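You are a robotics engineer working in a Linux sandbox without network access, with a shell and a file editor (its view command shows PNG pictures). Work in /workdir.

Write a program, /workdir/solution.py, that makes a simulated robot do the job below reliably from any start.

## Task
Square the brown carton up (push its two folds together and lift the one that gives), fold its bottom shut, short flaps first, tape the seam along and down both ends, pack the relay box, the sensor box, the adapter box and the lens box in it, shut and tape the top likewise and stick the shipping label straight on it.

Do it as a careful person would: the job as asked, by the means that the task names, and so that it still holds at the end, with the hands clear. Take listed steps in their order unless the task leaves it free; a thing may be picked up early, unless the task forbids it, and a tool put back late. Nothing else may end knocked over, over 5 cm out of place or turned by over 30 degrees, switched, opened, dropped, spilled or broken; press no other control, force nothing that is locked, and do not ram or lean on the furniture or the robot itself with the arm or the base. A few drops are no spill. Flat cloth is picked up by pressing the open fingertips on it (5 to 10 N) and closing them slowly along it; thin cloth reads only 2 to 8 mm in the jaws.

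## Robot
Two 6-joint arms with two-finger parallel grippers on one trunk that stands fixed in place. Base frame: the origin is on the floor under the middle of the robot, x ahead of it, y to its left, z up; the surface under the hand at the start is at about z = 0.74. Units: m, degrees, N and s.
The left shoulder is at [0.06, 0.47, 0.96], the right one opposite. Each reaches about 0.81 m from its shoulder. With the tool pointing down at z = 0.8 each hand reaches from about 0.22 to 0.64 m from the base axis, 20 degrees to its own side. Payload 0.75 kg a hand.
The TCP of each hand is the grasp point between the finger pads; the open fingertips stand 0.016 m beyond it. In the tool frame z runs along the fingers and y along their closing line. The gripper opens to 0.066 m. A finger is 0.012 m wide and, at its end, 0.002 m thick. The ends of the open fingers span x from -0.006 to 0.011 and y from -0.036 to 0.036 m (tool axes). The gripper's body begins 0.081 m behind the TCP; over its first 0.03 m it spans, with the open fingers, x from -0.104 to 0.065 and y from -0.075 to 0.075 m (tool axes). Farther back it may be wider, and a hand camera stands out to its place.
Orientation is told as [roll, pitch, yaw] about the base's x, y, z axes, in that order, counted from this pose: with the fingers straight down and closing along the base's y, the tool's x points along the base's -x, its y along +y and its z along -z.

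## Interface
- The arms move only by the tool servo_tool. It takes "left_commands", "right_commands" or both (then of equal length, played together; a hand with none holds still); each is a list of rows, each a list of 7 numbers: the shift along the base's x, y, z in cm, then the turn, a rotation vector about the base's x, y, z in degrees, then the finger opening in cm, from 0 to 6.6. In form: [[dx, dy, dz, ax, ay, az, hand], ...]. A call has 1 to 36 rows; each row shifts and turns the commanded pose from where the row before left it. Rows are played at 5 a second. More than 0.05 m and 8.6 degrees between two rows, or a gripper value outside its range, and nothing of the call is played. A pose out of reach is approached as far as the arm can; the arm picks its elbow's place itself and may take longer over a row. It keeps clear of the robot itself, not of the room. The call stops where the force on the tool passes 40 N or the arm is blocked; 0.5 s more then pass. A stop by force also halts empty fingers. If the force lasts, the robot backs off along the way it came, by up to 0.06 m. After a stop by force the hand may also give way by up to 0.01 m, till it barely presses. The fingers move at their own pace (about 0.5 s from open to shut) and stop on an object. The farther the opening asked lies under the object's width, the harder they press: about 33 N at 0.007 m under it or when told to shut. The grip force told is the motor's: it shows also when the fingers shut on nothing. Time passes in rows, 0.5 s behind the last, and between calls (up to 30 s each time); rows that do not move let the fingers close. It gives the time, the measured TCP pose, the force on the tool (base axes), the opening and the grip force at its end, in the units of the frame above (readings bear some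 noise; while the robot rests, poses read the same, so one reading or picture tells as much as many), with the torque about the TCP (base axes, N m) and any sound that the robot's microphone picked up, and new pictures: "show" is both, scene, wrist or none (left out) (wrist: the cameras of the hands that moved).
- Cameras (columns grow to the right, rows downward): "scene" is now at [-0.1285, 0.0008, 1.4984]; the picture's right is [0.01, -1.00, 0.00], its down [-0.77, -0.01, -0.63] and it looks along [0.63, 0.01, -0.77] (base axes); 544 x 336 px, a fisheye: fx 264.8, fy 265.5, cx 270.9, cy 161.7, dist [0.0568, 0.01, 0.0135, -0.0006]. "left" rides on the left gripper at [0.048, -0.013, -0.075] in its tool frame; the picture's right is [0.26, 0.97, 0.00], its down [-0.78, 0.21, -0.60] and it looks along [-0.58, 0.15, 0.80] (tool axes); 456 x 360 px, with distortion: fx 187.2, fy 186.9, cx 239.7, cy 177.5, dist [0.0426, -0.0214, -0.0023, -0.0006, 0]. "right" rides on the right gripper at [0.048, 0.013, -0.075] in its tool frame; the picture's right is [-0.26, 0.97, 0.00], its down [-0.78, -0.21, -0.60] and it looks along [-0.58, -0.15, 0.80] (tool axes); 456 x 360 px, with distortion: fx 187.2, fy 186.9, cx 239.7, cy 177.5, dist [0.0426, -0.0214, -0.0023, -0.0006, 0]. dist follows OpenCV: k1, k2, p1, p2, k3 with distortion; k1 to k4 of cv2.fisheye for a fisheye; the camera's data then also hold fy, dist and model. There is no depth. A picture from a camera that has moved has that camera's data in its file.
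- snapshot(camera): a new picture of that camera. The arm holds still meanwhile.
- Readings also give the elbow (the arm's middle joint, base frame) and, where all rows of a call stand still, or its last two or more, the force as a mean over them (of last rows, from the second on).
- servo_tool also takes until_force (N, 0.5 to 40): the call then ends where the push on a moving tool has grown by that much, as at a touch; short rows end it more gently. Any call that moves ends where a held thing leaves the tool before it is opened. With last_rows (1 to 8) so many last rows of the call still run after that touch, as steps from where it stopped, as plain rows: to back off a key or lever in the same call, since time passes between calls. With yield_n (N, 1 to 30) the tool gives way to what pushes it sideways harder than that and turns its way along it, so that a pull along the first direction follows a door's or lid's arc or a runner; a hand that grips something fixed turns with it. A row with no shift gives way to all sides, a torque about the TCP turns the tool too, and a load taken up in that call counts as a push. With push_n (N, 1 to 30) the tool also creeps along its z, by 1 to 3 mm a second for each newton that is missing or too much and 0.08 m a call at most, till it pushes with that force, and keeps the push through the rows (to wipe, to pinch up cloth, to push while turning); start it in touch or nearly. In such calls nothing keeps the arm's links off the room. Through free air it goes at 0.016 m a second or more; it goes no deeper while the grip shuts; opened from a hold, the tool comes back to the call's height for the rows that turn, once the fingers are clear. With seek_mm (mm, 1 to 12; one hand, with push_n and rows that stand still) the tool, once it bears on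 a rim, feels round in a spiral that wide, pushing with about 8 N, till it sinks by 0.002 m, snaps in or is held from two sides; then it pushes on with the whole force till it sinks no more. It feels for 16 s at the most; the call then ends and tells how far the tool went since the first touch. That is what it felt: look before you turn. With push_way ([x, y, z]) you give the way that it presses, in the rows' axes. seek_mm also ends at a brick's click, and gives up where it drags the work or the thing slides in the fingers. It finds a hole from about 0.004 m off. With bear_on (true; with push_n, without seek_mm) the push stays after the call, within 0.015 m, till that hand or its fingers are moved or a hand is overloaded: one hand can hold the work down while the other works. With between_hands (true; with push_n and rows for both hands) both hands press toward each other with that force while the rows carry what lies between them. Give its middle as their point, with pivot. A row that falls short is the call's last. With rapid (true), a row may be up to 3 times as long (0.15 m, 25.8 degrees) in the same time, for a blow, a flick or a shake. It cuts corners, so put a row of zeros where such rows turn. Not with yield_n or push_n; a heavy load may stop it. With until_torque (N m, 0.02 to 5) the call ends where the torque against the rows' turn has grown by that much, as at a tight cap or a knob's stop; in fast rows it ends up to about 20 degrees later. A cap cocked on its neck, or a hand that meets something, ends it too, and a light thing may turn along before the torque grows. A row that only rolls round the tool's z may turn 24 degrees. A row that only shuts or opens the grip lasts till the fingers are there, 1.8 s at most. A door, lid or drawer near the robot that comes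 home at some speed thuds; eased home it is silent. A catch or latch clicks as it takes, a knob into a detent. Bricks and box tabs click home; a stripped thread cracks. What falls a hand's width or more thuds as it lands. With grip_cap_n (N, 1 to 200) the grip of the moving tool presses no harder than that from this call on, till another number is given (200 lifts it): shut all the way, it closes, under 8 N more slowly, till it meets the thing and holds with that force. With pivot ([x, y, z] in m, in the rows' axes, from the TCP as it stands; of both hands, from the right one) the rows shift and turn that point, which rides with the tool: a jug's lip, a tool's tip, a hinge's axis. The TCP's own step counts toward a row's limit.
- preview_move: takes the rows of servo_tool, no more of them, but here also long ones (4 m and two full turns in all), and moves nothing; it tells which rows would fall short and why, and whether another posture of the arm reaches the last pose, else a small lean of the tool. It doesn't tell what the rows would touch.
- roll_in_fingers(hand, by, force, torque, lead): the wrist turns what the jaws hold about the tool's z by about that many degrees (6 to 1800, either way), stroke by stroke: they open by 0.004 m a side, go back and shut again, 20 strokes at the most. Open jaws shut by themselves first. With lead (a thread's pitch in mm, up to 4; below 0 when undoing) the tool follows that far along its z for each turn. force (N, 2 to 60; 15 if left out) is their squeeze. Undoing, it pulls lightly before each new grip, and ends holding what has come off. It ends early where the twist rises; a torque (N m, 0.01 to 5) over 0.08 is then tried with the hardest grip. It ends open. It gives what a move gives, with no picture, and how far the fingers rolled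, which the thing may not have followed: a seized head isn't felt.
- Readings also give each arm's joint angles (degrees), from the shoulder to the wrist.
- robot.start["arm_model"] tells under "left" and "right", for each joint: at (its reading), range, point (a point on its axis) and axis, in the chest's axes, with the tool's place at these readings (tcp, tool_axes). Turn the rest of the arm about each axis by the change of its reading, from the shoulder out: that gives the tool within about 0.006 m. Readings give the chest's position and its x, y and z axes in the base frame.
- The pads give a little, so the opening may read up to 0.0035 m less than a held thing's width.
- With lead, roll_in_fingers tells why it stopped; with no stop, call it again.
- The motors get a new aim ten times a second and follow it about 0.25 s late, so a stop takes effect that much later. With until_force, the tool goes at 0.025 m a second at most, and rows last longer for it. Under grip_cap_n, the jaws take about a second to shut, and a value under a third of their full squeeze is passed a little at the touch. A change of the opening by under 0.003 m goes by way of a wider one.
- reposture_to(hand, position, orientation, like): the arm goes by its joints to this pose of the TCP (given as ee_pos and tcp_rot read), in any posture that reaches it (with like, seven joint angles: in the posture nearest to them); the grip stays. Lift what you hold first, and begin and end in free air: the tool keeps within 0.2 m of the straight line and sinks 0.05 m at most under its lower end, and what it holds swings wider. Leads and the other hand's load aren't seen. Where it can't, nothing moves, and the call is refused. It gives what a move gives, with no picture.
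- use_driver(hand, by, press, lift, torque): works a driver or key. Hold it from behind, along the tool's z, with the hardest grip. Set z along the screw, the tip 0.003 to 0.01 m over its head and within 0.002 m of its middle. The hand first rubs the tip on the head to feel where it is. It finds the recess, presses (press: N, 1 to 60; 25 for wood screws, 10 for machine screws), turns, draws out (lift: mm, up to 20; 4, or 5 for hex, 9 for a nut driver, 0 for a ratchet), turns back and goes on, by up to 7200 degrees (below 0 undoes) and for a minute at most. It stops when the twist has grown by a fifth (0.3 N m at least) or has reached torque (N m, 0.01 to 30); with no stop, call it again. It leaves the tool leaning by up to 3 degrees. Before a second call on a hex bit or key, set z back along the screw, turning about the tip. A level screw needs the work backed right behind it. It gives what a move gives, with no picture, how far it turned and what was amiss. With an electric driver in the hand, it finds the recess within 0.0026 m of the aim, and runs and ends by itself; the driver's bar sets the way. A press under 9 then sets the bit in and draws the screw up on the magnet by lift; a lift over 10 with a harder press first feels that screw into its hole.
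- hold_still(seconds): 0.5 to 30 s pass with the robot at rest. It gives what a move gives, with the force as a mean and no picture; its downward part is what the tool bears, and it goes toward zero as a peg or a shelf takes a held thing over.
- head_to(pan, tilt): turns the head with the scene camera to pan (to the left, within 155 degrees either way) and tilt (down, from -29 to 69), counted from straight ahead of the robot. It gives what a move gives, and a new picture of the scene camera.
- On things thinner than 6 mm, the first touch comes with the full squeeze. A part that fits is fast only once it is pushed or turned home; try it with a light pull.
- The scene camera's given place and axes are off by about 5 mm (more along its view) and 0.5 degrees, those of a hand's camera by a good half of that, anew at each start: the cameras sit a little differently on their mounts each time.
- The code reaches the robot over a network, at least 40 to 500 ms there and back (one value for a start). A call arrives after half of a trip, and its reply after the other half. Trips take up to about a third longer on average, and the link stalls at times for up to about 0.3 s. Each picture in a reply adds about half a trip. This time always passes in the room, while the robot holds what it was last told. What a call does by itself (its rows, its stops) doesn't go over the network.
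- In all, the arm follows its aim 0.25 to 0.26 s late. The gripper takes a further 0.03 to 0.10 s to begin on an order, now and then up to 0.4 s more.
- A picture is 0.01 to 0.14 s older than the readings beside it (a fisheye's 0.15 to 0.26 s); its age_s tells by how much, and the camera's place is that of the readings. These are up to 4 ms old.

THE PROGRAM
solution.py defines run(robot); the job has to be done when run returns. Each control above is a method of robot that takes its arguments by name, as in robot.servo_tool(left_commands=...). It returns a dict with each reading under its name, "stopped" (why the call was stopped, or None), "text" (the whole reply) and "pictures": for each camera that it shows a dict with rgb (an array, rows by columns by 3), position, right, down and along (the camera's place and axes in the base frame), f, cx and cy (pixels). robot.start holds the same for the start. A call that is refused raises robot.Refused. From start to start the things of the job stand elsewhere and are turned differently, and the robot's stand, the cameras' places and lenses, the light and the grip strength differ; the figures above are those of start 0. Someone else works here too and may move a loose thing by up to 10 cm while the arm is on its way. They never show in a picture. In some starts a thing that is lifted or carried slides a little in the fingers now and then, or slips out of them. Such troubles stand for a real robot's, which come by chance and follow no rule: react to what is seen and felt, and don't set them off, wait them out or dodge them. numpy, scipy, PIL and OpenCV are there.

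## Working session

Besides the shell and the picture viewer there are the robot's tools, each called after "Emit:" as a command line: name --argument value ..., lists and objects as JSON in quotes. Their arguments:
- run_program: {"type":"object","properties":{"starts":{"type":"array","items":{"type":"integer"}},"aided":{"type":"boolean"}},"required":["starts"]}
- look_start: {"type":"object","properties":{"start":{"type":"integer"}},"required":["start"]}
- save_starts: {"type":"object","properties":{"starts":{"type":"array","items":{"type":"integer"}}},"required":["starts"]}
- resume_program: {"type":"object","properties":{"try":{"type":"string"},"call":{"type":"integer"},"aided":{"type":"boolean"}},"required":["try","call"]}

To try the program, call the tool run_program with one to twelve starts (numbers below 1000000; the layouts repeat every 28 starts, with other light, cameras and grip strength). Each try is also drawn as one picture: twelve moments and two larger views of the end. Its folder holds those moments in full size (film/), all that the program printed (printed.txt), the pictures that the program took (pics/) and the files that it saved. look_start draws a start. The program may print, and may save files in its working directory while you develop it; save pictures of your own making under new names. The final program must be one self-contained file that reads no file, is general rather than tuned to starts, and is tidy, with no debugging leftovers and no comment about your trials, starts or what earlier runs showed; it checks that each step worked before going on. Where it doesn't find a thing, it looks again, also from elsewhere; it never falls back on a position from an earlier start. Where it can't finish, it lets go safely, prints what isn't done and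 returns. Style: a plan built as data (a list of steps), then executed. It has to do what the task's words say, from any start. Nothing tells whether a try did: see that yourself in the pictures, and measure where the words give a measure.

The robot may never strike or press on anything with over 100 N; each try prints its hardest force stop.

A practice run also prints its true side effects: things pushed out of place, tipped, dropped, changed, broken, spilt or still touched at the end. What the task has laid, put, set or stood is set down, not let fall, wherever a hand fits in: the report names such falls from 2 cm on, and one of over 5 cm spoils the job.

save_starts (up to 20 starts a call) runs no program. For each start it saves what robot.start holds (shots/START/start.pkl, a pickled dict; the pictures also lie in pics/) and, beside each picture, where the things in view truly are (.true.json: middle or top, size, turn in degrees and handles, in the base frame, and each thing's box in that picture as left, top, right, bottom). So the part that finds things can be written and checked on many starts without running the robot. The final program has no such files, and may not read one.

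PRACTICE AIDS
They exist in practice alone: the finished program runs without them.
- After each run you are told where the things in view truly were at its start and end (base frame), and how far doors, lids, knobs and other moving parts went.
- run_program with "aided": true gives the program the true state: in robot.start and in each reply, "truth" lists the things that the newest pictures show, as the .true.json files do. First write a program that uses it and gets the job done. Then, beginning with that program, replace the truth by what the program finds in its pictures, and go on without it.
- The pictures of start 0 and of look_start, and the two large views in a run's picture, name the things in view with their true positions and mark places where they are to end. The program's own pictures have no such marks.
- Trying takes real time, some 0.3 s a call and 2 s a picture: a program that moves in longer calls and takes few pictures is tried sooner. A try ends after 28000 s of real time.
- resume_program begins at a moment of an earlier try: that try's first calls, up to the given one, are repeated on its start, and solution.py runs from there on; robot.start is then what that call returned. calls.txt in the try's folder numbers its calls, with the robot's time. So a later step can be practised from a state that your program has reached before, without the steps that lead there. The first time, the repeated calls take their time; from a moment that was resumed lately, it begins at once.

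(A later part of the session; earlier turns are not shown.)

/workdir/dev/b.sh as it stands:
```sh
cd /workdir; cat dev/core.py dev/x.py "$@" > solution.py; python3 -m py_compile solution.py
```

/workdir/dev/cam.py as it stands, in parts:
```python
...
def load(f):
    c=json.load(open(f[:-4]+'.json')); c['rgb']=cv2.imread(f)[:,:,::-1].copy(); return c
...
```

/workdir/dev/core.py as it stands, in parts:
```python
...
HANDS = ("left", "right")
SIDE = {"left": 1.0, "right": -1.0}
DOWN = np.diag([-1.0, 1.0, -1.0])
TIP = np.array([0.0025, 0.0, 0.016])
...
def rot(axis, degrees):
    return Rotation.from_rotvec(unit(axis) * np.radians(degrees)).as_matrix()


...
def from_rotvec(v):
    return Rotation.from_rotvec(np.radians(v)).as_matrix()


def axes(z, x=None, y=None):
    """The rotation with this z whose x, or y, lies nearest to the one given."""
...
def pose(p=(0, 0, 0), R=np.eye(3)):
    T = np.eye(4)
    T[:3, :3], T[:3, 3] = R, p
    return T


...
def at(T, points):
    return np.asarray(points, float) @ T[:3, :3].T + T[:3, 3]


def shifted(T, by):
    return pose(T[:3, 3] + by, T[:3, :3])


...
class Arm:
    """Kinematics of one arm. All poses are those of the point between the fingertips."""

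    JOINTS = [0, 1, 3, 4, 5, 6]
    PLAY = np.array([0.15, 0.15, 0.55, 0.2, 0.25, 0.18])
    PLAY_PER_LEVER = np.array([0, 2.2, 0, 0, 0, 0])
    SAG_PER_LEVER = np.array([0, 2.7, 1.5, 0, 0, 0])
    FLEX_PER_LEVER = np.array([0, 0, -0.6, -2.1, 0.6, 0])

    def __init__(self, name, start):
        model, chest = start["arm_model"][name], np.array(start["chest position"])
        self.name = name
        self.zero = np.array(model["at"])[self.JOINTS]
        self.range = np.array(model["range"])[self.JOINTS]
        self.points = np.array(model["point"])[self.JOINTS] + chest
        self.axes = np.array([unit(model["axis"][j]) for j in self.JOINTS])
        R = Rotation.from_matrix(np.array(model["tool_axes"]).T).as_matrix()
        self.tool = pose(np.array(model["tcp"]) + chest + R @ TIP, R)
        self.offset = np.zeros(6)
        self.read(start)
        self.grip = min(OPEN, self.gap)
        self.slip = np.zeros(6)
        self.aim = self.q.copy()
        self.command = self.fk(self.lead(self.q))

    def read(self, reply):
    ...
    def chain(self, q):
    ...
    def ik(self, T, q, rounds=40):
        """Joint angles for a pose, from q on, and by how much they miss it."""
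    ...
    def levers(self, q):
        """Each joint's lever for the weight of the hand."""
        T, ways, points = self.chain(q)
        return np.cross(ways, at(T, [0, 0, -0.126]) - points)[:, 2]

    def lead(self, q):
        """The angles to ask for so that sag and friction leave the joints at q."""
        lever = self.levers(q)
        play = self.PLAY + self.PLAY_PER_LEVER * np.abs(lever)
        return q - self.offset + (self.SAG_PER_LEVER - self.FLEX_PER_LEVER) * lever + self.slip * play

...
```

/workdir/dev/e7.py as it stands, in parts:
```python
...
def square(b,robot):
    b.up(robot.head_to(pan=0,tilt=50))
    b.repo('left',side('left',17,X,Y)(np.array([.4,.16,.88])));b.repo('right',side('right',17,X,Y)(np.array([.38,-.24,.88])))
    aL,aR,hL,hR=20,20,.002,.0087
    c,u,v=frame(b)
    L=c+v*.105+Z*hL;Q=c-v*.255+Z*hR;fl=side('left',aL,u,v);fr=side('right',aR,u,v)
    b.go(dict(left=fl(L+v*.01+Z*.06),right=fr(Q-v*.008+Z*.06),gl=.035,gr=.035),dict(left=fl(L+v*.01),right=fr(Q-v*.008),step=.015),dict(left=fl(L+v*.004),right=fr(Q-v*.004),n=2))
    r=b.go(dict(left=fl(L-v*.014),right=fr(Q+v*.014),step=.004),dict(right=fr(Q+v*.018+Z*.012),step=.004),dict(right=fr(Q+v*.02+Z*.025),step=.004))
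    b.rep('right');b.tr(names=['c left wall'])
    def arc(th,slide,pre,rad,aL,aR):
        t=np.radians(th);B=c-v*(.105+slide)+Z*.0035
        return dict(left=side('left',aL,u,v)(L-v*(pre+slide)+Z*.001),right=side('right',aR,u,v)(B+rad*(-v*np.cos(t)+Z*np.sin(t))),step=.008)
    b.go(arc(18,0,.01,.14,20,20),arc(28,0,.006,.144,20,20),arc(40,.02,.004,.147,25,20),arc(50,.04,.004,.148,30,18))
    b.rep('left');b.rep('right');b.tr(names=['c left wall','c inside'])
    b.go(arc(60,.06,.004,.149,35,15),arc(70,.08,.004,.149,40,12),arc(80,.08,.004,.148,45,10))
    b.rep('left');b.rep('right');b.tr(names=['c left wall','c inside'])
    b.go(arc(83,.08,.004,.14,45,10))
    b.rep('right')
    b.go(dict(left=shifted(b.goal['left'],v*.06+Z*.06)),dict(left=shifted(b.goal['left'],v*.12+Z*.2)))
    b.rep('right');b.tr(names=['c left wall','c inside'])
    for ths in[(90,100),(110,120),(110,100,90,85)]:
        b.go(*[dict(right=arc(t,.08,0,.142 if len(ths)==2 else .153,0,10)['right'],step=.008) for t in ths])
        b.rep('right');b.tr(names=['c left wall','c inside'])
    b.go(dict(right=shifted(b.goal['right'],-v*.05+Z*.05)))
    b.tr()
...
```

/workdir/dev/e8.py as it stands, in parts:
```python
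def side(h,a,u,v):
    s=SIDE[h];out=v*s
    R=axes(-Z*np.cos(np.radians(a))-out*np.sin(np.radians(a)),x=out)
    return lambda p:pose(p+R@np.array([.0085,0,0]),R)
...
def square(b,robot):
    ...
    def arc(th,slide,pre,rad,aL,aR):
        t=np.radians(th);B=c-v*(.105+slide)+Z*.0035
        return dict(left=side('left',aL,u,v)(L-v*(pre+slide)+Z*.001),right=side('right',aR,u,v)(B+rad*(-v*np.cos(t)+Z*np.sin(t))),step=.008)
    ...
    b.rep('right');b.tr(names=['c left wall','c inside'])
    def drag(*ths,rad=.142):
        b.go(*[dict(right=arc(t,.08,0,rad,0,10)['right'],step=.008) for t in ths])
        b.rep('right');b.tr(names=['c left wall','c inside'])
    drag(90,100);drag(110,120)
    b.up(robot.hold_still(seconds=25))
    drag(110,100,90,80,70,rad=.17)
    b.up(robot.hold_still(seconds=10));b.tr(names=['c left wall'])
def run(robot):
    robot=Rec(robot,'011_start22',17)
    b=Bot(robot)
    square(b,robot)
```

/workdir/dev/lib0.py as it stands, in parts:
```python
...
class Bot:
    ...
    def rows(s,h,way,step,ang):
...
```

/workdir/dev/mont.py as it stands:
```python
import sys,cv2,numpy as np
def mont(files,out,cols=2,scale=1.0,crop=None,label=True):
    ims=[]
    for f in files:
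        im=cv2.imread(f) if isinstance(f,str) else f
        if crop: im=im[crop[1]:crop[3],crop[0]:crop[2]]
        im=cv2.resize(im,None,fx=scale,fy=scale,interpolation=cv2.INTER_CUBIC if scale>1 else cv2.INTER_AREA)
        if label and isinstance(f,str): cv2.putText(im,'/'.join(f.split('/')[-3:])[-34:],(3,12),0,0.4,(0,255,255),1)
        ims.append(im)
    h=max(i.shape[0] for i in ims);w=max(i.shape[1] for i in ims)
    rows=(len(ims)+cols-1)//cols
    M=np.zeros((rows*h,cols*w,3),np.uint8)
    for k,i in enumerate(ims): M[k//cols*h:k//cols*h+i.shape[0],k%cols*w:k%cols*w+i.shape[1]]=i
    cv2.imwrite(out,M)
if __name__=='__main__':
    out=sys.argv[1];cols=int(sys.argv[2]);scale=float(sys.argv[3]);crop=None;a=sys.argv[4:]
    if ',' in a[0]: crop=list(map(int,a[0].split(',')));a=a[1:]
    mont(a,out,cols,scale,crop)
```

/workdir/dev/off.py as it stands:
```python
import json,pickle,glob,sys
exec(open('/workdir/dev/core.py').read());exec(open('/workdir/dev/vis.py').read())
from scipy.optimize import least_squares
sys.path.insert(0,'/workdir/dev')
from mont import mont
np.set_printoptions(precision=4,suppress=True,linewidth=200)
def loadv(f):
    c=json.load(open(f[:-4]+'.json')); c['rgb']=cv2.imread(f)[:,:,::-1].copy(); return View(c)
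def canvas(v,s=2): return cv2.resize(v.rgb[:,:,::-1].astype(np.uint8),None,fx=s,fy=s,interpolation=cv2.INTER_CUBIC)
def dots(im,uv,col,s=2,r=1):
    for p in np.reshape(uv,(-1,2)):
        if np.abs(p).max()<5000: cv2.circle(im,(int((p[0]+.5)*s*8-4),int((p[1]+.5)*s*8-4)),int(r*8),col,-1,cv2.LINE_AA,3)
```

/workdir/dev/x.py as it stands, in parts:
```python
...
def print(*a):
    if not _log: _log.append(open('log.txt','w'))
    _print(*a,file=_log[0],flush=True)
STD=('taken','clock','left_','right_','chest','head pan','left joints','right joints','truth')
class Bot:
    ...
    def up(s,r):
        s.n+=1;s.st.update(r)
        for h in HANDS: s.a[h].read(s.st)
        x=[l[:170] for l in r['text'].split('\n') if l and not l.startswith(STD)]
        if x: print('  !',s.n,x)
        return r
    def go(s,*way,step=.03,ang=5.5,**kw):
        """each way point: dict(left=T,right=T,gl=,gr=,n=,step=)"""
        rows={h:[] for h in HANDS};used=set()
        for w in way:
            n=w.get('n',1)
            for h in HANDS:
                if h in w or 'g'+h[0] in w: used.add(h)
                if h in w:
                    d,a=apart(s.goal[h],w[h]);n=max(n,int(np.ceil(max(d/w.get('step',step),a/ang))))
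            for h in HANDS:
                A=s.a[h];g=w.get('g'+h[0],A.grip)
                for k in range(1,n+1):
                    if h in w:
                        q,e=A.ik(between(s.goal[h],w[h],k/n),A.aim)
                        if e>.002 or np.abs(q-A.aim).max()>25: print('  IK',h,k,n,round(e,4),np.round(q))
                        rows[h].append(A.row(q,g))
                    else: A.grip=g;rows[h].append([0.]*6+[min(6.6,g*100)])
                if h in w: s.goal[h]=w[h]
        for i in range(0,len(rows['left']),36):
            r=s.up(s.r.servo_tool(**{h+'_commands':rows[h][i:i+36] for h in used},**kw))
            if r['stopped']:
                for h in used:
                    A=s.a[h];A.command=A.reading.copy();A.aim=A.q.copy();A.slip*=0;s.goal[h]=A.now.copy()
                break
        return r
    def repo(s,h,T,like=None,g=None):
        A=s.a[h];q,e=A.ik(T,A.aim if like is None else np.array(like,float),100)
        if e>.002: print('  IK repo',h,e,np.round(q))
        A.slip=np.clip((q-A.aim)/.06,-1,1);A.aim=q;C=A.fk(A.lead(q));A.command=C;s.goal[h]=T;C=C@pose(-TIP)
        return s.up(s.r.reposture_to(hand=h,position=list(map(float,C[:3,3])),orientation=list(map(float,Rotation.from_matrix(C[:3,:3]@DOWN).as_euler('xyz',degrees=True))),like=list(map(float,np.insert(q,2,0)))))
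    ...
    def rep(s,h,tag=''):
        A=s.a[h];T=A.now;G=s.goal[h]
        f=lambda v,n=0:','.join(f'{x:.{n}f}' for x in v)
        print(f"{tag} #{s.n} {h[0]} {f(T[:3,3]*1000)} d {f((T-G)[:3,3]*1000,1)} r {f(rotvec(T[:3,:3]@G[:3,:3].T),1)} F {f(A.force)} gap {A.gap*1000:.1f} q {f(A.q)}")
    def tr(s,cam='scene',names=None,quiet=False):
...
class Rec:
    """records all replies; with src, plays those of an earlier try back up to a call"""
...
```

```bash
cd /workdir; R=$(ls -d runs/* | tail -1); tail -8 $R/log.txt; cat $R/printed.txt | tail -5
```

```text
 #15 r 414,-135,891 d 4.1,3.9,9.2 r 1.2,-0.9,-0.1 F -10,-9,6 gap 34.9 q 40,24,86,9,62,-54
   T#16 c inside:[0.368, -0.048, 0.818] y-91 tNone lw:101
------- live from here
 #17 r 411,-88,872 d 1.2,4.3,6.6 r 0.9,-0.7,-0.1 F -10,-9,2 gap 34.9 q 45,31,78,8,62,-49
   T#18 c inside:[0.364, -0.055, 0.818] y-90 tNone lw:123
 #20 r 411,-221,900 d 0.7,0.0,-1.3 r 0.2,0.3,-0.0 F 14,8,1 gap 34.9 q 31,15,98,10,62,-63
   T#21 c inside:[0.363, -0.038, 0.818] y-91 tNone lw:77
   T#23 lw:77
```

```bash
cd /workdir; python3 - <<'E'
s=open('dev/e7.py').read()
i=s.index("    for ths in[(90,100)");j=s.index("def run")
s=s[:i]+'''    def drag(*ths,rad=.142):
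        b.go(*[dict(right=arc(t,.08,0,rad,0,10)['right'],step=.008) for t in ths])
        b.rep('right');b.tr(names=['c left wall','c inside'])
    drag(90,100);drag(110,120)
    drag(130,140)
    b.go(*[dict(right=arc(t,.08,0,.146,0,10)['right'],step=.015) for t in (130,120,110,100,90)],dict(right=arc(85,.08,0,.19,0,10)['right']))
    for top,hold in[(140,10),(140,20),(150,0),(150,20)]:
        T=b.tr(names=['c left wall','c']);th=T['c left wall']['now'];c=np.array(T['c']['centre']);c[2]=.74;print(b.st['clock'])
        def P(t,dz): 
            t=np.radians(t);return dict(right=side('right',5,u,v)(c-v*.095+Z*(.007+dz)+.15*(-v*np.cos(t)+Z*np.sin(t))),step=.012)
        b.go(P(th,.02),P(th,-.012),*[P(t,-.012) for t in np.linspace(th,top,6)[1:]])
        b.rep('right');b.tr(names=['c left wall','c']);print(b.st['clock'])
        if hold: b.up(robot.hold_still(seconds=hold))
        b.go(*[P(t,-.008) for t in np.linspace(top,95,5)[1:]],P(95,.03))
    b.tr(names=['c left wall','c'])
    b.up(robot.hold_still(seconds=30));b.tr(names=['c left wall'])
'''+"""def run(robot):
    robot=Rec(robot,'011_start22',17)
    b=Bot(robot)
    square(b,robot)
"""
open('dev/e8.py','w').write(s)
E
sh dev/b.sh dev/e8.py
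```

```text
(no output)
```

Emit:
resume_program --try "011_start22" --call 17 --aided true

```text
start 22: the program ran to its end; ended at 148 s after 26 calls; force stops 1, the hardest at 40 N; side effects: none; picture: runs/013_start22/film.png
truly, at the start (base frame, m): brown carton middle [0.41, 0.03, 0.742], turned -90.0 degrees; relay box middle [0.47, 0.22, 0.755], turned 3.0 degrees; brown carton inside top [0.365, 0.03, 0.818], turned -90.0 degrees; sensor box middle [0.335, 0.22, 0.756], turned -2.0 degrees; adapter box middle [0.605, 0.08, 0.757], turned -86.0 degrees; lens box middle [0.595, 0.21, 0.762], turned -5.0 degrees; shipping label middle [0.635, -0.115, 0.815], turned -90.0 degrees; brown carton back bottom flap middle [0.321, -0.12, 0.751], turned to 0.0 degrees (shut 90.0, open 0.0); brown carton back wall middle [0.41, -0.12, 0.751], turned to 178.0 degrees (shut 90.0, open 0.0); brown carton front bottom flap middle [0.321, 0.03, 0.742], turned to 0.0 degrees (shut 90.0, open 0.0); brown carton left bottom flap middle [0.325, 0.06, 0.748], turned to 0.0 degrees (shut 90.0, open 0.0); brown carton back top flap middle [0.499, -0.12, 0.751], turned to 0.0 degrees (shut 90.0, open 0.0); brown carton left wall middle [0.41, 0.06, 0.748], turned to 2.0 degrees (shut 90.0, open 0.0); brown carton front top flap middle [0.499, 0.03, 0.742], turned to 0.0 degrees (shut 90.0, open 0.0); brown carton left top flap middle [0.495, 0.06, 0.748], turned to 0.0 degrees (shut 90.0, open 0.0); red tape gun middle [0.459, -0.313, 0.769], turned 5.0 degrees
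truly, at the end (base frame, m): brown carton middle [0.417, -0.062, 0.742], turned -84.0 degrees; relay box middle [0.47, 0.22, 0.755], turned 3.0 degrees; sensor box middle [0.335, 0.22, 0.756], turned -2.0 degrees; adapter box middle [0.605, 0.08, 0.757], turned -86.0 degrees; lens box middle [0.595, 0.21, 0.762], turned -5.0 degrees; shipping label middle [0.635, -0.115, 0.815], turned -90.0 degrees; brown carton back wall middle [0.416, -0.054, 0.895], turned to 87.3 degrees (shut 90.0, open 0.0); brown carton back bottom flap middle [0.328, -0.063, 0.895], turned to 0.0 degrees (shut 90.0, open 0.0); brown carton right wall middle [0.427, -0.164, 0.819], turned to 92.7 degrees (shut 90.0, open 0.0); brown carton back top flap middle [0.505, -0.046, 0.895], turned to 0.0 degrees (shut 90.0, open 0.0); brown carton right bottom flap middle [0.343, -0.173, 0.818], turned to 0.0 degrees (shut 90.0, open 0.0); brown carton right top flap middle [0.512, -0.156, 0.818], turned to 0.0 degrees (shut 90.0, open 0.0); brown carton left wall middle [0.406, 0.048, 0.819], turned to 92.7 degrees (shut 90.0, open 0.0); brown carton left top flap middle [0.491, 0.057, 0.819], turned to -0.0 degrees (shut 90.0, open 0.0); brown carton left bottom flap middle [0.322, 0.04, 0.819], turned to -0.0 degrees (shut 90.0, open 0.0); brown carton front bottom flap middle [0.329, -0.07, 0.742], turned to 0.2 degrees (shut 90.0, open 0.0)
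truly, parts that move: brown carton back bottom flap turns from 90 (shut) to 0 (open) degrees: 0 at the start, 0 to 0 on the way, 0 at the end; brown carton back wall turns from 90 (shut) to 0 (open) degrees: 178 at the start, 45 to 178 on the way, 87.3 at the end; brown carton front bottom flap turns from 90 (shut) to 0 (open) degrees: 0 at the start, 0 to 0.2 on the way, 0.2 at the end; brown carton left bottom flap turns from 90 (shut) to 0 (open) degrees: 0 at the start, 0 to 0 on the way, -0 at the end; brown carton back top flap turns from 90 (shut) to 0 (open) degrees: 0 at the start, 0 to 0 on the way, 0 at the end; brown carton left wall turns from 90 (shut) to 0 (open) degrees: 2 at the start, 2 to 135.1 on the way, 92.7 at the end; brown carton front top flap turns from 90 (shut) to 0 (open) degrees: 0 at the start, 0 to 0 on the way, 0 at the end; brown carton left top flap turns from 90 (shut) to 0 (open) degrees: 0 at the start, 0 to 0 on the way, -0 at the end
```

```bash
cd /workdir; R=$(ls -d runs/* | tail -1); sed -n '/live from/,$p' $R/log.txt; cat $R/printed.txt | tail -5
```

```text
------- live from here
 #17 r 411,-88,872 d 1.2,4.3,6.6 r 0.9,-0.7,-0.1 F -10,-9,2 gap 34.9 q 45,31,78,8,62,-49
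   T#18 lw:123
 #19 r 417,-53,852 d 7.1,1.1,18.9 r 1.3,-1.5,-0.4 F -11,-17,17 gap 35.5 q 47,38,71,7,62,-46
   T#20 c inside:[0.369, -0.045, 0.818] y-91 tNone lw:135
   T#22 c:[0.407, -0.056, 0.742] y-90 t0 lw:81
30.6
 #23 r 416,-44,855 d 8.8,0.8,23.9 r 1.7,-1.8,-0.3 F -14,-21,18 gap 35.5 q 49,42,63,3,69,-42
   T#24 lw:135
35.3
   T#27 c:[0.406, -0.065, 0.742] y-88 t0 lw:93
49.7
 #28 r 415,-53,855 d 9.5,0.7,23.9 r 1.7,-1.7,-0.2 F -12,-21,20 gap 35.5 q 49,40,66,3,68,-43
   T#29 lw:135
54.4
   T#32 c:[0.407, -0.075, 0.742] y-86 t0 lw:93
78.8
  ! 33 ['stops so far: 1, the hardest at 40 N', 'stopped in row 20 (right hand): the force on the tool passed its limit at 40 N (the readings are from after the stop); the commanded pose is now the measured one']
 #33 r 421,-46,856 d 0.0,0.0,0.0 r 0.0,0.0,0.0 F 1,1,2 gap 35.2 q 49,40,66,3,66,-42
   T#34 lw:135
83.8
  ! 35 ['stops so far: 1, the hardest at 40 N']
   T#36 c:[0.416, -0.065, 0.742] y-85 t0 lw:93
87.7
  ! 37 ['stops so far: 1, the hardest at 40 N']
 #37 r 429,-33,855 d 13.2,5.4,46.1 r 3.3,-3.3,-0.3 F -15,-22,22 gap 35.5 q 49,44,60,3,69,-42
   T#38 lw:135
92.3
  ! 39 ['stops so far: 1, the hardest at 40 N']
  ! 40 ['stops so far: 1, the hardest at 40 N']
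   T#41 c:[0.417, -0.062, 0.742] y-84 t0 lw:93
  ! 42 ['stops so far: 1, the hardest at 40 N']
   T#43 lw:93
```

```bash
cd /workdir
cat > dev/k1.py <<'E'
exec(open('/workdir/dev/off.py').read())
st=pickle.load(open('/workdir/shots/22/start.pkl','rb'))
A={h:Arm(h,st) for h in HANDS}
print(A['left'].range.T)
T,w,p=A['left'].chain(A['left'].q);print(p,T[:3,3],np.linalg.norm(p[4]-T[:3,3]))
def path(h,Ts,q0):
    q=np.array(q0,float);out=[]
    for T in Ts:
        q,e=A[h].ik(T,q,100);out.append(np.r_[q,e*1000])
    return np.array(out)
def sq(h,c,phi,tilt,yaw=0):
    s=SIDE[h];l=rot(Y,phi)@X;z=rot(l,tilt*s)@(-s*Y)
    R=rot(Z,yaw)@axes(z,y=l*s)
    return pose(c+rot(Z,yaw)@Y*s*.1085,R)
for h in HANDS:
  for name,seq in [('C',[(0,30),(30,20),(60,10),(90,0)]),('F',[(0,30),(45,15),(90,0),(135,-15),(180,-30)]),('F-',[(0,30),(-45,15),(-90,0),(-135,-15),(-180,-30)])]:
    Ts=[sq(h,np.array([.39,-.04,.84]),*a) for a in seq]
    print(h,name,Ts[0][:3,0],Ts[0][:3,2]);print(np.round(path(h,Ts,[30,30,100,60,40,-60])).astype(int))
E
python3 dev/k1.py
```

```text
[[-175. -104.    2. -175. -105. -175.]
 [ 175.   70.  178.  175.  126.  175.]]
[[0.06   0.47   0.9119]
 [0.06   0.47   0.96  ]
 [0.1312 0.4308 1.2548]
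 [0.3063 0.3343 1.2565]
 [0.3939 0.286  1.2574]
 [0.3928 0.2866 1.1527]] [0.3892 0.2871 1.0417] 0.21572497371843238
left C [ 0.     0.5   -0.866] [ 0.    -0.866 -0.5  ]
[[  33   31  110   95   47 -134    0]
 [  28   41  103   94   65 -110    0]
 [  27   47  103  104   76  -90    0]
 [  29   48  109  117   79  -70    0]]
left F [ 0.     0.5   -0.866] [ 0.    -0.866 -0.5  ]
[[  33   31  110   95   47 -134    0]
 [  28   45  102   98   72 -100    0]
 [  29   48  109  117   79  -70    0]
 [  33   39  118  129   65  -28    0]
 [  33   32  110   95   47   45    0]]
left F- [ 0.     0.5   -0.866] [ 0.    -0.866 -0.5  ]
[[  33   31  110   95   47 -134    0]
 [  34   38  119  129   64 -174  120]
 [  30   47  110  118   79 -174  266]
 [  28   44  104   99   72 -174  375]
 [  33   31  112   96   46 -174  496]]
right C [ 0.    -0.5   -0.866] [ 0.     0.866 -0.5  ]
[[  22   27  119   90   53 -140    0]
 [  18   38  111   87   71 -115    0]
 [  17   45  110   95   82  -95    0]
 [  18   46  116  107   85  -73    0]]
right F [ 0.    -0.5   -0.866] [ 0.     0.866 -0.5  ]
[[  22   27  119   90   53 -140    0]
 [  17   42  110   90   78 -105    0]
 [  18   46  116  107   85  -73    0]
 [  21   37  127  118   71  -31    0]
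 [  22   28  119   90   53   39    0]]
right F- [ 0.    -0.5   -0.866] [ 0.     0.866 -0.5  ]
[[  22   27  119   90   53 -140    0]
 [  22   36  127  118   71 -174  129]
 [  18   45  118  107   85 -174  278]
 [  17   41  111   91   78 -174  391]
 [  22   27  121   91   53 -174  518]]
```

```bash
cd /workdir; python3 - <<'E'
s=open('dev/x.py').read()
s=s.replace("STD=('taken',","STD=('stops so far','taken',")
open('dev/x.py','w').write(s)
s=open('dev/e7.py').read()
i=s.index("    for ths in[(90,100)");j=s.index("def run")
s=s[:i]+'''    def drag(*ths,rad=.142):
        b.go(*[dict(right=arc(t,.08,0,rad,0,10)['right'],step=.008) for t in ths])
        b.rep('right');b.tr(names=['c left wall','c inside'])
    drag(90,100);drag(110,120)
    drag(130,134)
    b.up(robot.hold_still(seconds=10))
    b.go(*[dict(right=arc(t,.08,0,.146,0,10)['right'],step=.015) for t in (130,120,110,100,90)],dict(right=arc(90,.08,0,.19,0,10)['right']))
'''
open('dev/p1.py','w').write(s)
E
cat > dev/p2.py <<'E'
def squeeze_pose(h,C,e3,phi0,tilt,gap):
    """C carton pose (x long, pointing left; z to the top flaps)"""
    s=SIDE[h];n=C[:3,0]*s;l=C[:3,:3]@rot(X,phi0)@Z
    z=rot(l,tilt*s)@(-n);R=axes(z,y=l*s)
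    edge=R[:,0]*.006*np.sign(R[:,0]@n)*min(1,abs(tilt)/5)
    return pose(at(C,[s*(.1085+gap),0,e3])+edge,R)
def lowest(C):
    P=at(C,[[a*.1085,b*.0785,c] for a in(-1,1) for b in(-1,1) for c in(-.1255,.1255)]);return P[:,2].min()
def turn_over(b,C0,deg,goal,e3,phi0,tilts,gl=.045):
    def Cat(s,lift):
        R=rot(C0[:3,0],deg*s)@C0[:3,:3];C=pose(C0[:3,3]*(1-s)+s*np.r_[goal,0],R);C[2,3]+=.74+lift-lowest(C);return C
    def W(s,lift,gap,**k):
        C=Cat(s,lift);t=np.interp(s,[0,1],tilts)
        return dict(left=squeeze_pose('left',C,e3,phi0,t,gap),right=squeeze_pose('right',C,e3,phi0,t,gap),**k)
    w=W(0,0,.02)
    b.repo('left',shifted(w['left'],Z*.1),like=[33,31,110,95,47,-134]);b.repo('right',shifted(w['right'],Z*.1),like=[22,27,119,90,53,-140])
    b.go(dict(**w,gl=gl,gr=0),W(0,0,.003,step=.01),W(0,0,-.008,step=.004))
    b.rep('left');b.rep('right');b.tr(names=['c left wall','c'])
    b.go(W(0,.015,-.008,step=.01),*[W(s,.015,-.008) for s in np.linspace(0,1,int(abs(deg)/10)+1)[1:]])
    b.rep('left');b.rep('right');b.tr(names=['c left wall','c'])
    b.go(W(1,-.001,-.008,step=.005),W(1,-.001,.004,step=.005),W(1,.01,.03))
    b.rep('left');b.rep('right');b.tr()
    return Cat(1,0)
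def stand(b):
    T=b.tr(names=['c left wall','c']);c=np.array(T['c']['centre']);a=T['c']['yaw']+90
    C0=pose([c[0],c[1],.8185],rot(Z,a)@np.column_stack([Y,Z,X]))
    return turn_over(b,C0,90,(.38,-.04),-.015,0,(30,0))
E
cat > dev/m.py <<'E'
def run(robot):
    robot=Rec(robot,'011_start22',17)
    b=Bot(robot)
    square(b,robot)
    C=stand(b)
E
sh dev/b.sh dev/p1.py dev/p2.py dev/m.py
cat > dev/l.sh <<'E'
cd /workdir; R=$(ls -d runs/* | tail -1); echo $R; if grep -q 'live from' $R/log.txt; then sed -n '/live from/,$p' $R/log.txt; grep DIFF $R/log.txt | head -3; else cat $R/log.txt; fi; tail -8 $R/printed.txt
E
```

```text
(no output)
```

Emit:
resume_program --try "011_start22" --call 17 --aided true

```text
start 22: the program ran to its end; ended at 54 s after 14 calls; force stops 0; side effects: none; picture: runs/014_start22/film.png
truly, at the start (base frame, m): brown carton middle [0.41, 0.03, 0.742], turned -90.0 degrees; relay box middle [0.47, 0.22, 0.755], turned 3.0 degrees; brown carton inside top [0.365, 0.03, 0.818], turned -90.0 degrees; sensor box middle [0.335, 0.22, 0.756], turned -2.0 degrees; adapter box middle [0.605, 0.08, 0.757], turned -86.0 degrees; lens box middle [0.595, 0.21, 0.762], turned -5.0 degrees; shipping label middle [0.635, -0.115, 0.815], turned -90.0 degrees; brown carton back bottom flap middle [0.321, -0.12, 0.751], turned to 0.0 degrees (shut 90.0, open 0.0); brown carton back wall middle [0.41, -0.12, 0.751], turned to 178.0 degrees (shut 90.0, open 0.0); brown carton front bottom flap middle [0.321, 0.03, 0.742], turned to 0.0 degrees (shut 90.0, open 0.0); brown carton left bottom flap middle [0.325, 0.06, 0.748], turned to 0.0 degrees (shut 90.0, open 0.0); brown carton back top flap middle [0.499, -0.12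, 0.751], turned to 0.0 degrees (shut 90.0, open 0.0); brown carton left wall middle [0.41, 0.06, 0.748], turned to 2.0 degrees (shut 90.0, open 0.0); brown carton front top flap middle [0.499, 0.03, 0.742], turned to 0.0 degrees (shut 90.0, open 0.0); brown carton left top flap middle [0.495, 0.06, 0.748], turned to 0.0 degrees (shut 90.0, open 0.0); red tape gun middle [0.459, -0.313, 0.769], turned 5.0 degrees
truly, at the end (base frame, m): brown carton middle [0.313, -0.038, 0.866], turned -91.0 degrees; brown carton inside top [0.39, -0.039, 0.911], turned -91.0 degrees; sensor box middle [0.335, 0.22, 0.756], turned -2.0 degrees; adapter box middle [0.605, 0.08, 0.757], turned -86.0 degrees; lens box middle [0.595, 0.21, 0.762], turned -5.0 degrees; shipping label middle [0.635, -0.115, 0.815], turned -90.0 degrees; brown carton left wall middle [0.391, 0.068, 0.866], turned to 90.6 degrees (shut 90.0, open 0.0); brown carton right wall middle [0.389, -0.145, 0.866], turned to 90.6 degrees (shut 90.0, open 0.0); brown carton right bottom flap middle [0.389, -0.145, 0.951], turned to -0.0 degrees (shut 90.0, open 0.0); brown carton left bottom flap middle [0.391, 0.068, 0.951], turned to -0.0 degrees (shut 90.0, open 0.0); brown carton left top flap middle [0.391, 0.068, 0.782], turned to -0.0 degrees (shut 90.0, open 0.0); brown carton right top flap middle [0.389, -0.145, 0.782], turned to 0.0 degrees (shut 90.0, open 0.0); brown carton back wall middle [0.467, -0.038, 0.866], turned to 89.4 degrees (shut 90.0, open 0.0); brown carton front bottom flap middle [0.313, -0.038, 0.955], turned to 0.1 degrees (shut 90.0, open 0.0); brown carton back bottom flap middle [0.467, -0.038, 0.955], turned to 0.0 degrees (shut 90.0, open 0.0); red tape gun middle [0.462, -0.314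, 0.769], turned 3.0 degrees
truly, parts that move: brown carton back bottom flap turns from 90 (shut) to 0 (open) degrees: 0 at the start, 0 to 0 on the way, 0 at the end; brown carton back wall turns from 90 (shut) to 0 (open) degrees: 178 at the start, 45 to 178 on the way, 89.4 at the end; brown carton front bottom flap turns from 90 (shut) to 0 (open) degrees: 0 at the start, 0 to 0.1 on the way, 0.1 at the end; brown carton left bottom flap turns from 90 (shut) to 0 (open) degrees: 0 at the start, 0 to 0 on the way, -0 at the end; brown carton back top flap turns from 90 (shut) to 0 (open) degrees: 0 at the start, 0 to 0 on the way, 0 at the end; brown carton left wall turns from 90 (shut) to 0 (open) degrees: 2 at the start, 2 to 135 on the way, 90.6 at the end; brown carton front top flap turns from 90 (shut) to 0 (open) degrees: 0 at the start, 0 to 0 on the way, 0 at the end; brown carton left top flap turns from 90 (shut) to 0 (open) degrees: 0 at the start, 0 to 0 on the way, -0 at the end
```

```bash
cd /workdir; sh dev/l.sh; R=$(ls -d runs/* | tail -1); python3 dev/mont.py view/a.png 2 1.3 80,30,480,290 $(ls $R/pics/*scene.png | tail -4)
```

```text
runs/014_start22
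------- live from here
 #17 r 411,-88,872 d 1.2,4.3,6.6 r 0.9,-0.7,-0.1 F -10,-9,2 gap 34.9 q 45,31,78,8,62,-49
   T#18 lw:123
 #19 r 413,-63,852 d 3.0,1.6,7.9 r 0.6,-0.8,-0.1 F -12,-14,7 gap 35.5 q 47,37,73,8,62,-46
   T#20 c inside:[0.365, -0.054, 0.818] y-90 tNone lw:135
   T#23 c:[0.408, -0.057, 0.742] y-90 t0 lw:92
 #26 l 400,55,813 d 7.0,8.6,-0.7 r 0.5,0.1,0.6 F -14,24,12 gap 45.1 q 34,37,106,97,45,-136
 #26 r 400,-170,813 d 7.0,-9.5,-0.1 r -0.6,-0.5,-1.3 F -11,-21,11 gap 0.0 q 19,31,119,91,54,-146
   T#27 c:[0.414, -0.058, 0.742] y-90 t0 lw:92
 #28 l 390,71,892 d 9.9,11.0,-3.8 r 0.3,0.2,1.5 F 5,13,4 gap 45.1 q 29,39,113,117,76,-65
 #28 r 386,-150,891 d 6.2,-9.0,-4.1 r -0.6,0.5,-1.3 F 3,-14,3 gap 0.0 q 18,36,121,108,82,-68
   T#29 c:[0.318, -0.038, 0.879] y-91 t90 lw:92
 #30 l 378,98,887 d -1.7,-0.7,-3.6 r 0.3,0.5,-0.1 F 7,-5,-10 gap 45.1 q 26,38,117,114,79,-67
 #30 r 378,-178,887 d -1.5,0.3,-3.9 r -0.5,0.3,0.0 F 8,3,-11 gap 0.0 q 13,36,123,102,85,-69
   T#31 c:[0.313, -0.038, 0.866] y-91 t90 bbF:0 bw:89 fbF:0 lbF:-0 ltF:-0 lw:91 rbF:-0 rtF:0 rw:91
```

View /workdir/view/a.png

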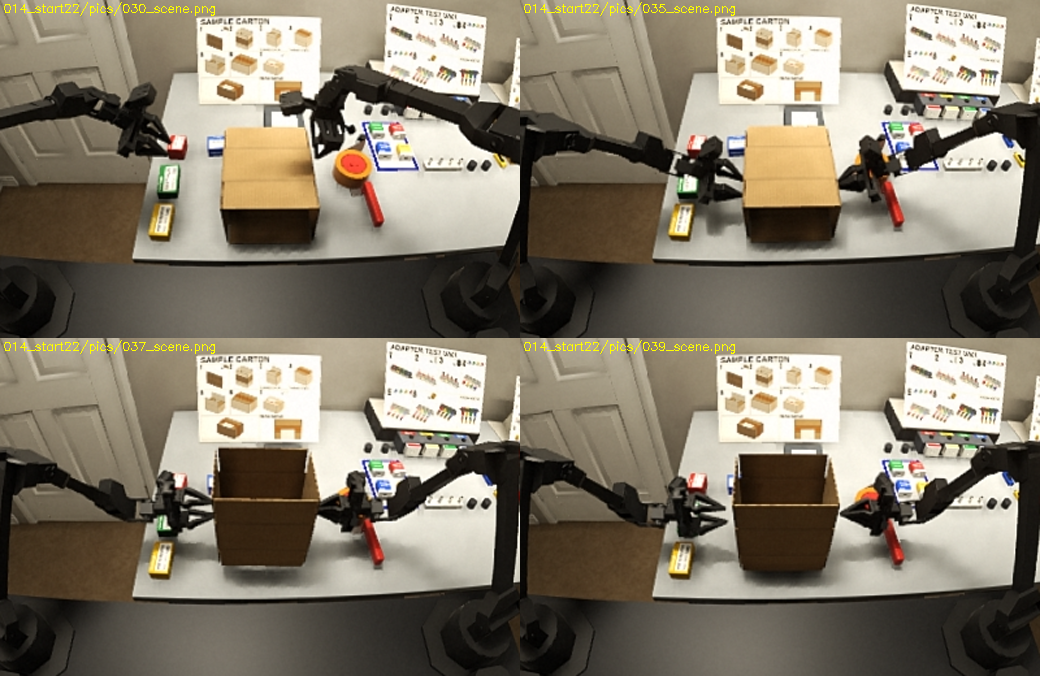

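```bash
cd /workdir
cat > dev/id2.py <<'E'
exec(open('/workdir/dev/off.py').read())
def load(n):
    f=open(f'/workdir/runs/{n}/rec.pkl','rb');st=pickle.load(f);out=[]
    while 1:
        try: out.append(pickle.load(f))
        except EOFError: return st,out
D=[]
for n in ['010_start22','013_start22','014_start22']:
    st,calls=load(n);A={h:Arm(h,st) for h in HANDS};cur=dict(st)
    C={h:A[h].command@pose(-TIP) for h in HANDS}
    for name,kw,r in calls:
        cur.update(r)
        for h in HANDS:
            a=A[h];a.read(cur);mv=False
            if name=='reposture_to' and kw['hand']==h:
                C[h]=pose(kw['position'],Rotation.from_euler('xyz',kw['orientation'],degrees=True).as_matrix()@DOWN);mv=True
            for row in kw.get(h+'_commands',[]):
                C[h]=pose(C[h][:3,3]+np.array(row[:3])/100,from_rotvec(row[3:6])@C[h][:3,:3]);mv=True
            if r['stopped'] and mv: C[h]=a.reading@pose(-TIP);continue
            if not mv: continue
            qc,_=a.ik(C[h]@pose(TIP),a.angles);T,w,p=a.chain(a.angles);tcp=at(T,-TIP)
            tau=np.cross(w,tcp-p)@a.force+w@np.array(cur[h+'_ft_torque'])
            D.append(np.r_[qc-a.angles,tau,a.levers(a.angles)])
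D=np.array(D);print(len(D))
for j in range(6):
    M=np.c_[-D[:,6+j],D[:,12+j],np.ones(len(D))];c=np.linalg.lstsq(M,D[:,j],rcond=None)[0]
    print(j,c,'res',np.std(M@c-D[:,j]).round(3),'sd',np.std(D[:,j]).round(3),'tau range',np.abs(D[:,6+j]).max().round(2))
E
python3 dev/id2.py
```

```text
69
0 [0.3625 0.     0.0023] res 0.28 sd 0.741 tau range 5.87
1 [ 0.3374 -4.357  -2.8957] res 0.676 sd 1.491 tau range 9.95
2 [ 0.17   -0.1005 -0.1974] res 0.219 sd 0.557 tau range 6.8
3 [ 0.4072 16.765  -0.1454] res 0.4 sd 0.535 tau range 2.27
4 [ 0.0348  3.0936 -0.0983] res 0.338 sd 0.357 tau range 5.1
5 [ 1.1884 81.2232  0.0414] res 0.412 sd 0.42 tau range 0.18
```

```bash
cd /workdir; cat >> dev/id2.py <<'E'
np.set_printoptions(precision=2)
print(D[-14:])
E
python3 dev/id2.py | tail -14
```

```text
[[ 0.36  0.76 -0.22 -0.12 -0.85  0.08 -0.35 -5.13  0.35  0.07  2.79 -0.04  0.   -0.44 -0.29  0.01 -0.01  0.  ]
 [-0.26 -2.52 -0.66 -0.19  0.28  0.43  0.25  2.86  1.98 -0.57 -0.33  0.04 -0.   -0.4  -0.28  0.05  0.01  0.  ]
 [ 0.26  0.43 -0.11 -0.58  0.26  0.28  0.08 -2.4   2.08  0.06  2.32  0.04  0.   -0.47 -0.29  0.01 -0.01  0.  ]
 [-0.05  0.38 -0.6  -0.38  0.55 -0.03  0.6  -0.56  3.06  0.11  2.39  0.08  0.   -0.5  -0.3   0.01 -0.01  0.  ]
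 [ 0.2   0.56 -0.67 -0.01 -0.19  0.03 -0.06 -1.98  3.4  -0.06  3.53 -0.05  0.   -0.52 -0.3   0.01 -0.01  0.  ]
 [-0.19 -2.68 -0.36  0.08 -0.19 -0.27 -0.14  2.92  2.   -0.21 -0.03  0.02  0.   -0.45 -0.3   0.01 -0.01  0.  ]
 [ 0.15 -0.03  0.21  1.05 -0.02 -0.66 -0.63 -2.31 -1.8   0.51  0.31 -0.04 -0.   -0.43 -0.27  0.05  0.04  0.  ]
 [-0.14 -2.1   0.29  0.75 -0.26 -0.26 -1.84  1.81 -2.43  0.76 -1.98 -0.04  0.   -0.37 -0.24  0.05  0.05  0.  ]
 [ 1.45  0.06 -0.93  1.42 -0.34 -0.53 -2.33 -2.54  5.18 -1.61  2.05  0.04 -0.   -0.45 -0.22  0.04  0.05  0.  ]
 [ 1.54  0.34 -1.06  0.54  0.3   0.37 -3.69 -2.28  3.96 -1.71  1.33 -0.16  0.   -0.39 -0.18  0.04  0.06  0.  ]
 [ 1.93 -0.37 -0.04  0.46  0.08  0.46 -5.87 -1.68 -0.31  1.01  0.17 -0.02 -0.   -0.42 -0.18  0.04  0.08  0.  ]
 [ 1.65 -0.26  0.05  0.55  0.05  0.17 -5.14 -1.1  -0.2   0.58  0.54 -0.06  0.   -0.37 -0.15  0.03  0.08  0.  ]
 [-0.34 -2.49  0.23 -0.27  0.33  0.15 -1.12  4.01 -0.06  0.61 -2.72  0.01 -0.   -0.39 -0.16  0.03  0.08  0.  ]
 [-0.26 -2.15  0.16 -0.16  0.64  0.32 -1.44  3.46 -0.79  0.9  -2.97 -0.05  0.   -0.35 -0.13  0.03  0.08  0.  ]]
```

```bash
cd /workdir; python3 - <<'E'
s=open('dev/x.py').read()
s=s.replace("""F {f(A.force)} gap {A.gap*1000:.1f} q {f(A.q)}")""","""F {f(A.force)} gap {A.gap*1000:.1f} q {f(A.q)} dq {f(A.aim-A.q,1)}")""")
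s=s.replace("""        for w in way:
            n=w.get('n',1)""","""        for w in way:
            n=w.get('n',1)
            f0={h:s.a[h].push for h in HANDS}""")
s=s.replace("""                        rows[h].append(A.row(q,g))""","""                        A.push=f0[h]+(np.array(w.get('f'+h[0],[0,0,0.]))-f0[h])*k/n
                        rows[h].append(A.row(q,g))""")
s=s.replace("A.aim=A.q.copy();A.slip*=0;","A.aim=A.q.copy();A.slip*=0;A.push=np.zeros(3);")
open('dev/x.py','w').write(s)
s=open('dev/core.py').read()
s=s.replace("""    FLEX_PER_LEVER =""","""    GIVE = np.array([0.4, 0.3, 0.2, 0.8, 0.5, 1.0])
    FLEX_PER_LEVER =""")
s=s.replace("""        self.slip = np.zeros(6)
""","""        self.slip, self.push = np.zeros(6), np.zeros(3)
""")
s=s.replace("""        return q - self.offset + (self.SAG_PER_LEVER - self.FLEX_PER_LEVER) * lever + self.slip * play""","""        T, ways, points = self.chain(q)
        give = self.GIVE * (np.cross(ways, T[:3, 3] - points) @ self.push)
        return q - self.offset + (self.SAG_PER_LEVER - self.FLEX_PER_LEVER) * lever + self.slip * play + give""")
open('dev/core.py','w').write(s)
E
cat > dev/p3.py <<'E'
def top_frame(b,z=.916):
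    T=b.tr(names=[]);c=np.array(T['c inside']['top']);a=(T['c inside']['yaw']+180)%180-90
    print('frame',c,a)
    return pose([c[0],c[1],z],rot(Z,a))
def short_flaps(b,F,deg=130,hold=8):
    """F: top frame, x away from the robot, y along the seam to the left, z=0 at the long hinges"""
    def W(al,off=.0055,rho=.042,lean=15,dz=0,**k):
        a=np.radians(al);w={}
        for h in HANDS:
            s=SIDE[h];d=np.array([0,-s*np.sin(a),np.cos(a)]);n=np.array([0,s*np.cos(a),np.sin(a)])
            w[h]=F@pose(np.array([0,s*.105,-.0035+dz])+rho*d+off*n,rot(X,-s*lean)@DOWN)
        return dict(**w,**k)
    w=W(0,.03,lean=25,dz=.06)
    b.go(dict(left=shifted(b.goal['left'],Y*.03+Z*.1),right=shifted(b.goal['right'],-Y*.03+Z*.1),gl=0,gr=0))
    b.repo('left',w['left'],like=[35,10,90,0,80,-55]);b.repo('right',w['right'],like=[35,10,90,0,80,-55])
    b.go(W(0,.03,lean=25),W(0,.008,lean=25,step=.01),*[W(a,lean=25-10*a/deg) for a in np.linspace(0,90,10)[1:]])
    b.rep('left');b.rep('right');b.tr()
    b.go(*[W(a,lean=25-10*a/deg,off=.004) for a in np.linspace(90,deg,5)[1:]])
    b.rep('left');b.rep('right');b.tr()
    b.up(b.r.hold_still(seconds=hold));b.tr()
    b.go(W(110),W(90),W(90,.04),W(90,.1,rho=-.03))
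    b.tr()
def long_flaps(b,F,hold=8):
    def W(al,off=.0055,rho=.045,lean=35,dz=0,**k):
        a=np.radians(al);w={}
        for h,s in(('left',1),('right',-1)):
            d=np.array([-s*np.sin(a),0,np.cos(a)]);n=np.array([s*np.cos(a),0,np.sin(a)])
            w[h]=F@pose(np.array([s*.075,s*.012,dz])+rho*d+off*n,rot(X,-s*10)@rot(Y,s*lean)@DOWN)
        return dict(**w,**k)
    b.go(W(0,.03,dz=.08),W(0,.03),W(0,.012,step=.01),*[W(a,off=.008) for a in np.linspace(0,90,10)[1:]])
    b.rep('left');b.rep('right');b.tr()
    b.up(b.r.hold_still(seconds=hold));b.tr()
    b.go(W(70,.008),W(50,.008),W(30,.012),W(30,.03,dz=.06))
    b.tr()
E
cat > dev/m.py <<'E'
def run(robot):
    robot=Rec(robot,'014_start22',31)
    b=Bot(robot)
    square(b,robot)
    C=stand(b)
    F=top_frame(b)
    short_flaps(b,F)
    long_flaps(b,F)
E
sh dev/b.sh dev/p[123].py dev/m.py
```

```text
(no output)
```

Emit:
resume_program --try "014_start22" --call 31 --aided true

```text
start 22: the program ran to its end; ended at 92 s after 18 calls; force stops 0; side effects: none; picture: runs/015_start22/film.png
truly, at the start (base frame, m): brown carton middle [0.41, 0.03, 0.742], turned -90.0 degrees; relay box middle [0.47, 0.22, 0.755], turned 3.0 degrees; brown carton inside top [0.365, 0.03, 0.818], turned -90.0 degrees; sensor box middle [0.335, 0.22, 0.756], turned -2.0 degrees; adapter box middle [0.605, 0.08, 0.757], turned -86.0 degrees; lens box middle [0.595, 0.21, 0.762], turned -5.0 degrees; shipping label middle [0.635, -0.115, 0.815], turned -90.0 degrees; brown carton back bottom flap middle [0.321, -0.12, 0.751], turned to 0.0 degrees (shut 90.0, open 0.0); brown carton back wall middle [0.41, -0.12, 0.751], turned to 178.0 degrees (shut 90.0, open 0.0); brown carton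 front bottom flap middle [0.321, 0.03, 0.742], turned to 0.0 degrees (shut 90.0, open 0.0); brown carton left bottom flap middle [0.325, 0.06, 0.748], turned to 0.0 degrees (shut 90.0, open 0.0); brown carton back top flap middle [0.499, -0.12, 0.751], turned to 0.0 degrees (shut 90.0, open 0.0); brown carton left wall middle [0.41, 0.06, 0.748], turned to 2.0 degrees (shut 90.0, open 0.0); brown carton front top flap middle [0.499, 0.03, 0.742], turned to 0.0 degrees (shut 90.0, open 0.0); brown carton left top flap middle [0.495, 0.06, 0.748], turned to 0.0 degrees (shut 90.0, open 0.0); red tape gun middle [0.459, -0.313, 0.769], turned 5.0 degrees
truly, at the end (base frame, m): brown carton middle [0.366, -0.06, 0.866], turned -71.0 degrees; relay box middle [0.47, 0.22, 0.755], turned 3.0 degrees; brown carton inside top [0.439, -0.035, 0.911], turned -71.0 degrees; sensor box middle [0.335, 0.22, 0.756], turned -2.0 degrees; adapter box middle [0.605, 0.08, 0.757], turned -86.0 degrees; lens box middle [0.595, 0.21, 0.762], turned -5.0 degrees; shipping label middle [0.635, -0.115, 0.815], turned -90.0 degrees; brown carton left bottom flap middle [0.417, 0.027, 0.918], turned to 82.9 degrees (shut 90.0, open 0.0); brown carton front bottom flap middle [0.367, -0.06, 0.955], turned to 1.3 degrees (shut 90.0, open 0.0); brown carton left wall middle [0.406, 0.063, 0.866], turned to 87.5 degrees (shut 90.0, open 0.0); brown carton back bottom flap middle [0.514, -0.017, 0.955], turned to 0.1 degrees (shut 90.0, open 0.0); brown carton back wall middle [0.514, -0.017, 0.866], turned to 92.5 degrees (shut 90.0, open 0.0); brown carton right bottom flap middle [0.464, -0.104, 0.923], turned to 74.5 degrees (shut 90.0, open 0.0); brown carton left top flap middle [0.406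, 0.063, 0.782], turned to -0.0 degrees (shut 90.0, open 0.0); brown carton front top flap middle [0.367, -0.06, 0.778], turned to 1.0 degrees (shut 90.0, open 0.0); brown carton back top flap middle [0.514, -0.017, 0.778], turned to -0.1 degrees (shut 90.0, open 0.0)
truly, parts that move: brown carton back bottom flap turns from 90 (shut) to 0 (open) degrees: 0 at the start, 0 to 0.1 on the way, 0.1 at the end; brown carton back wall turns from 90 (shut) to 0 (open) degrees: 178 at the start, 45 to 178 on the way, 92.5 at the end; brown carton front bottom flap turns from 90 (shut) to 0 (open) degrees: 0 at the start, 0 to 1.6 on the way, 1.3 at the end; brown carton left bottom flap turns from 90 (shut) to 0 (open) degrees: 0 at the start, 0 to 125.1 on the way, 82.9 at the end; brown carton back top flap turns from 90 (shut) to 0 (open) degrees: 0 at the start, -0.1 to 1.1 on the way, -0.1 at the end; brown carton left wall turns from 90 (shut) to 0 (open) degrees: 2 at the start, 2 to 135 on the way, 87.5 at the end; brown carton front top flap turns from 90 (shut) to 0 (open) degrees: 0 at the start, 0 to 1 on the way, 1 at the end; brown carton left top flap turns from 90 (shut) to 0 (open) degrees: 0 at the start, 0 to 0 on the way, -0 at the end
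```

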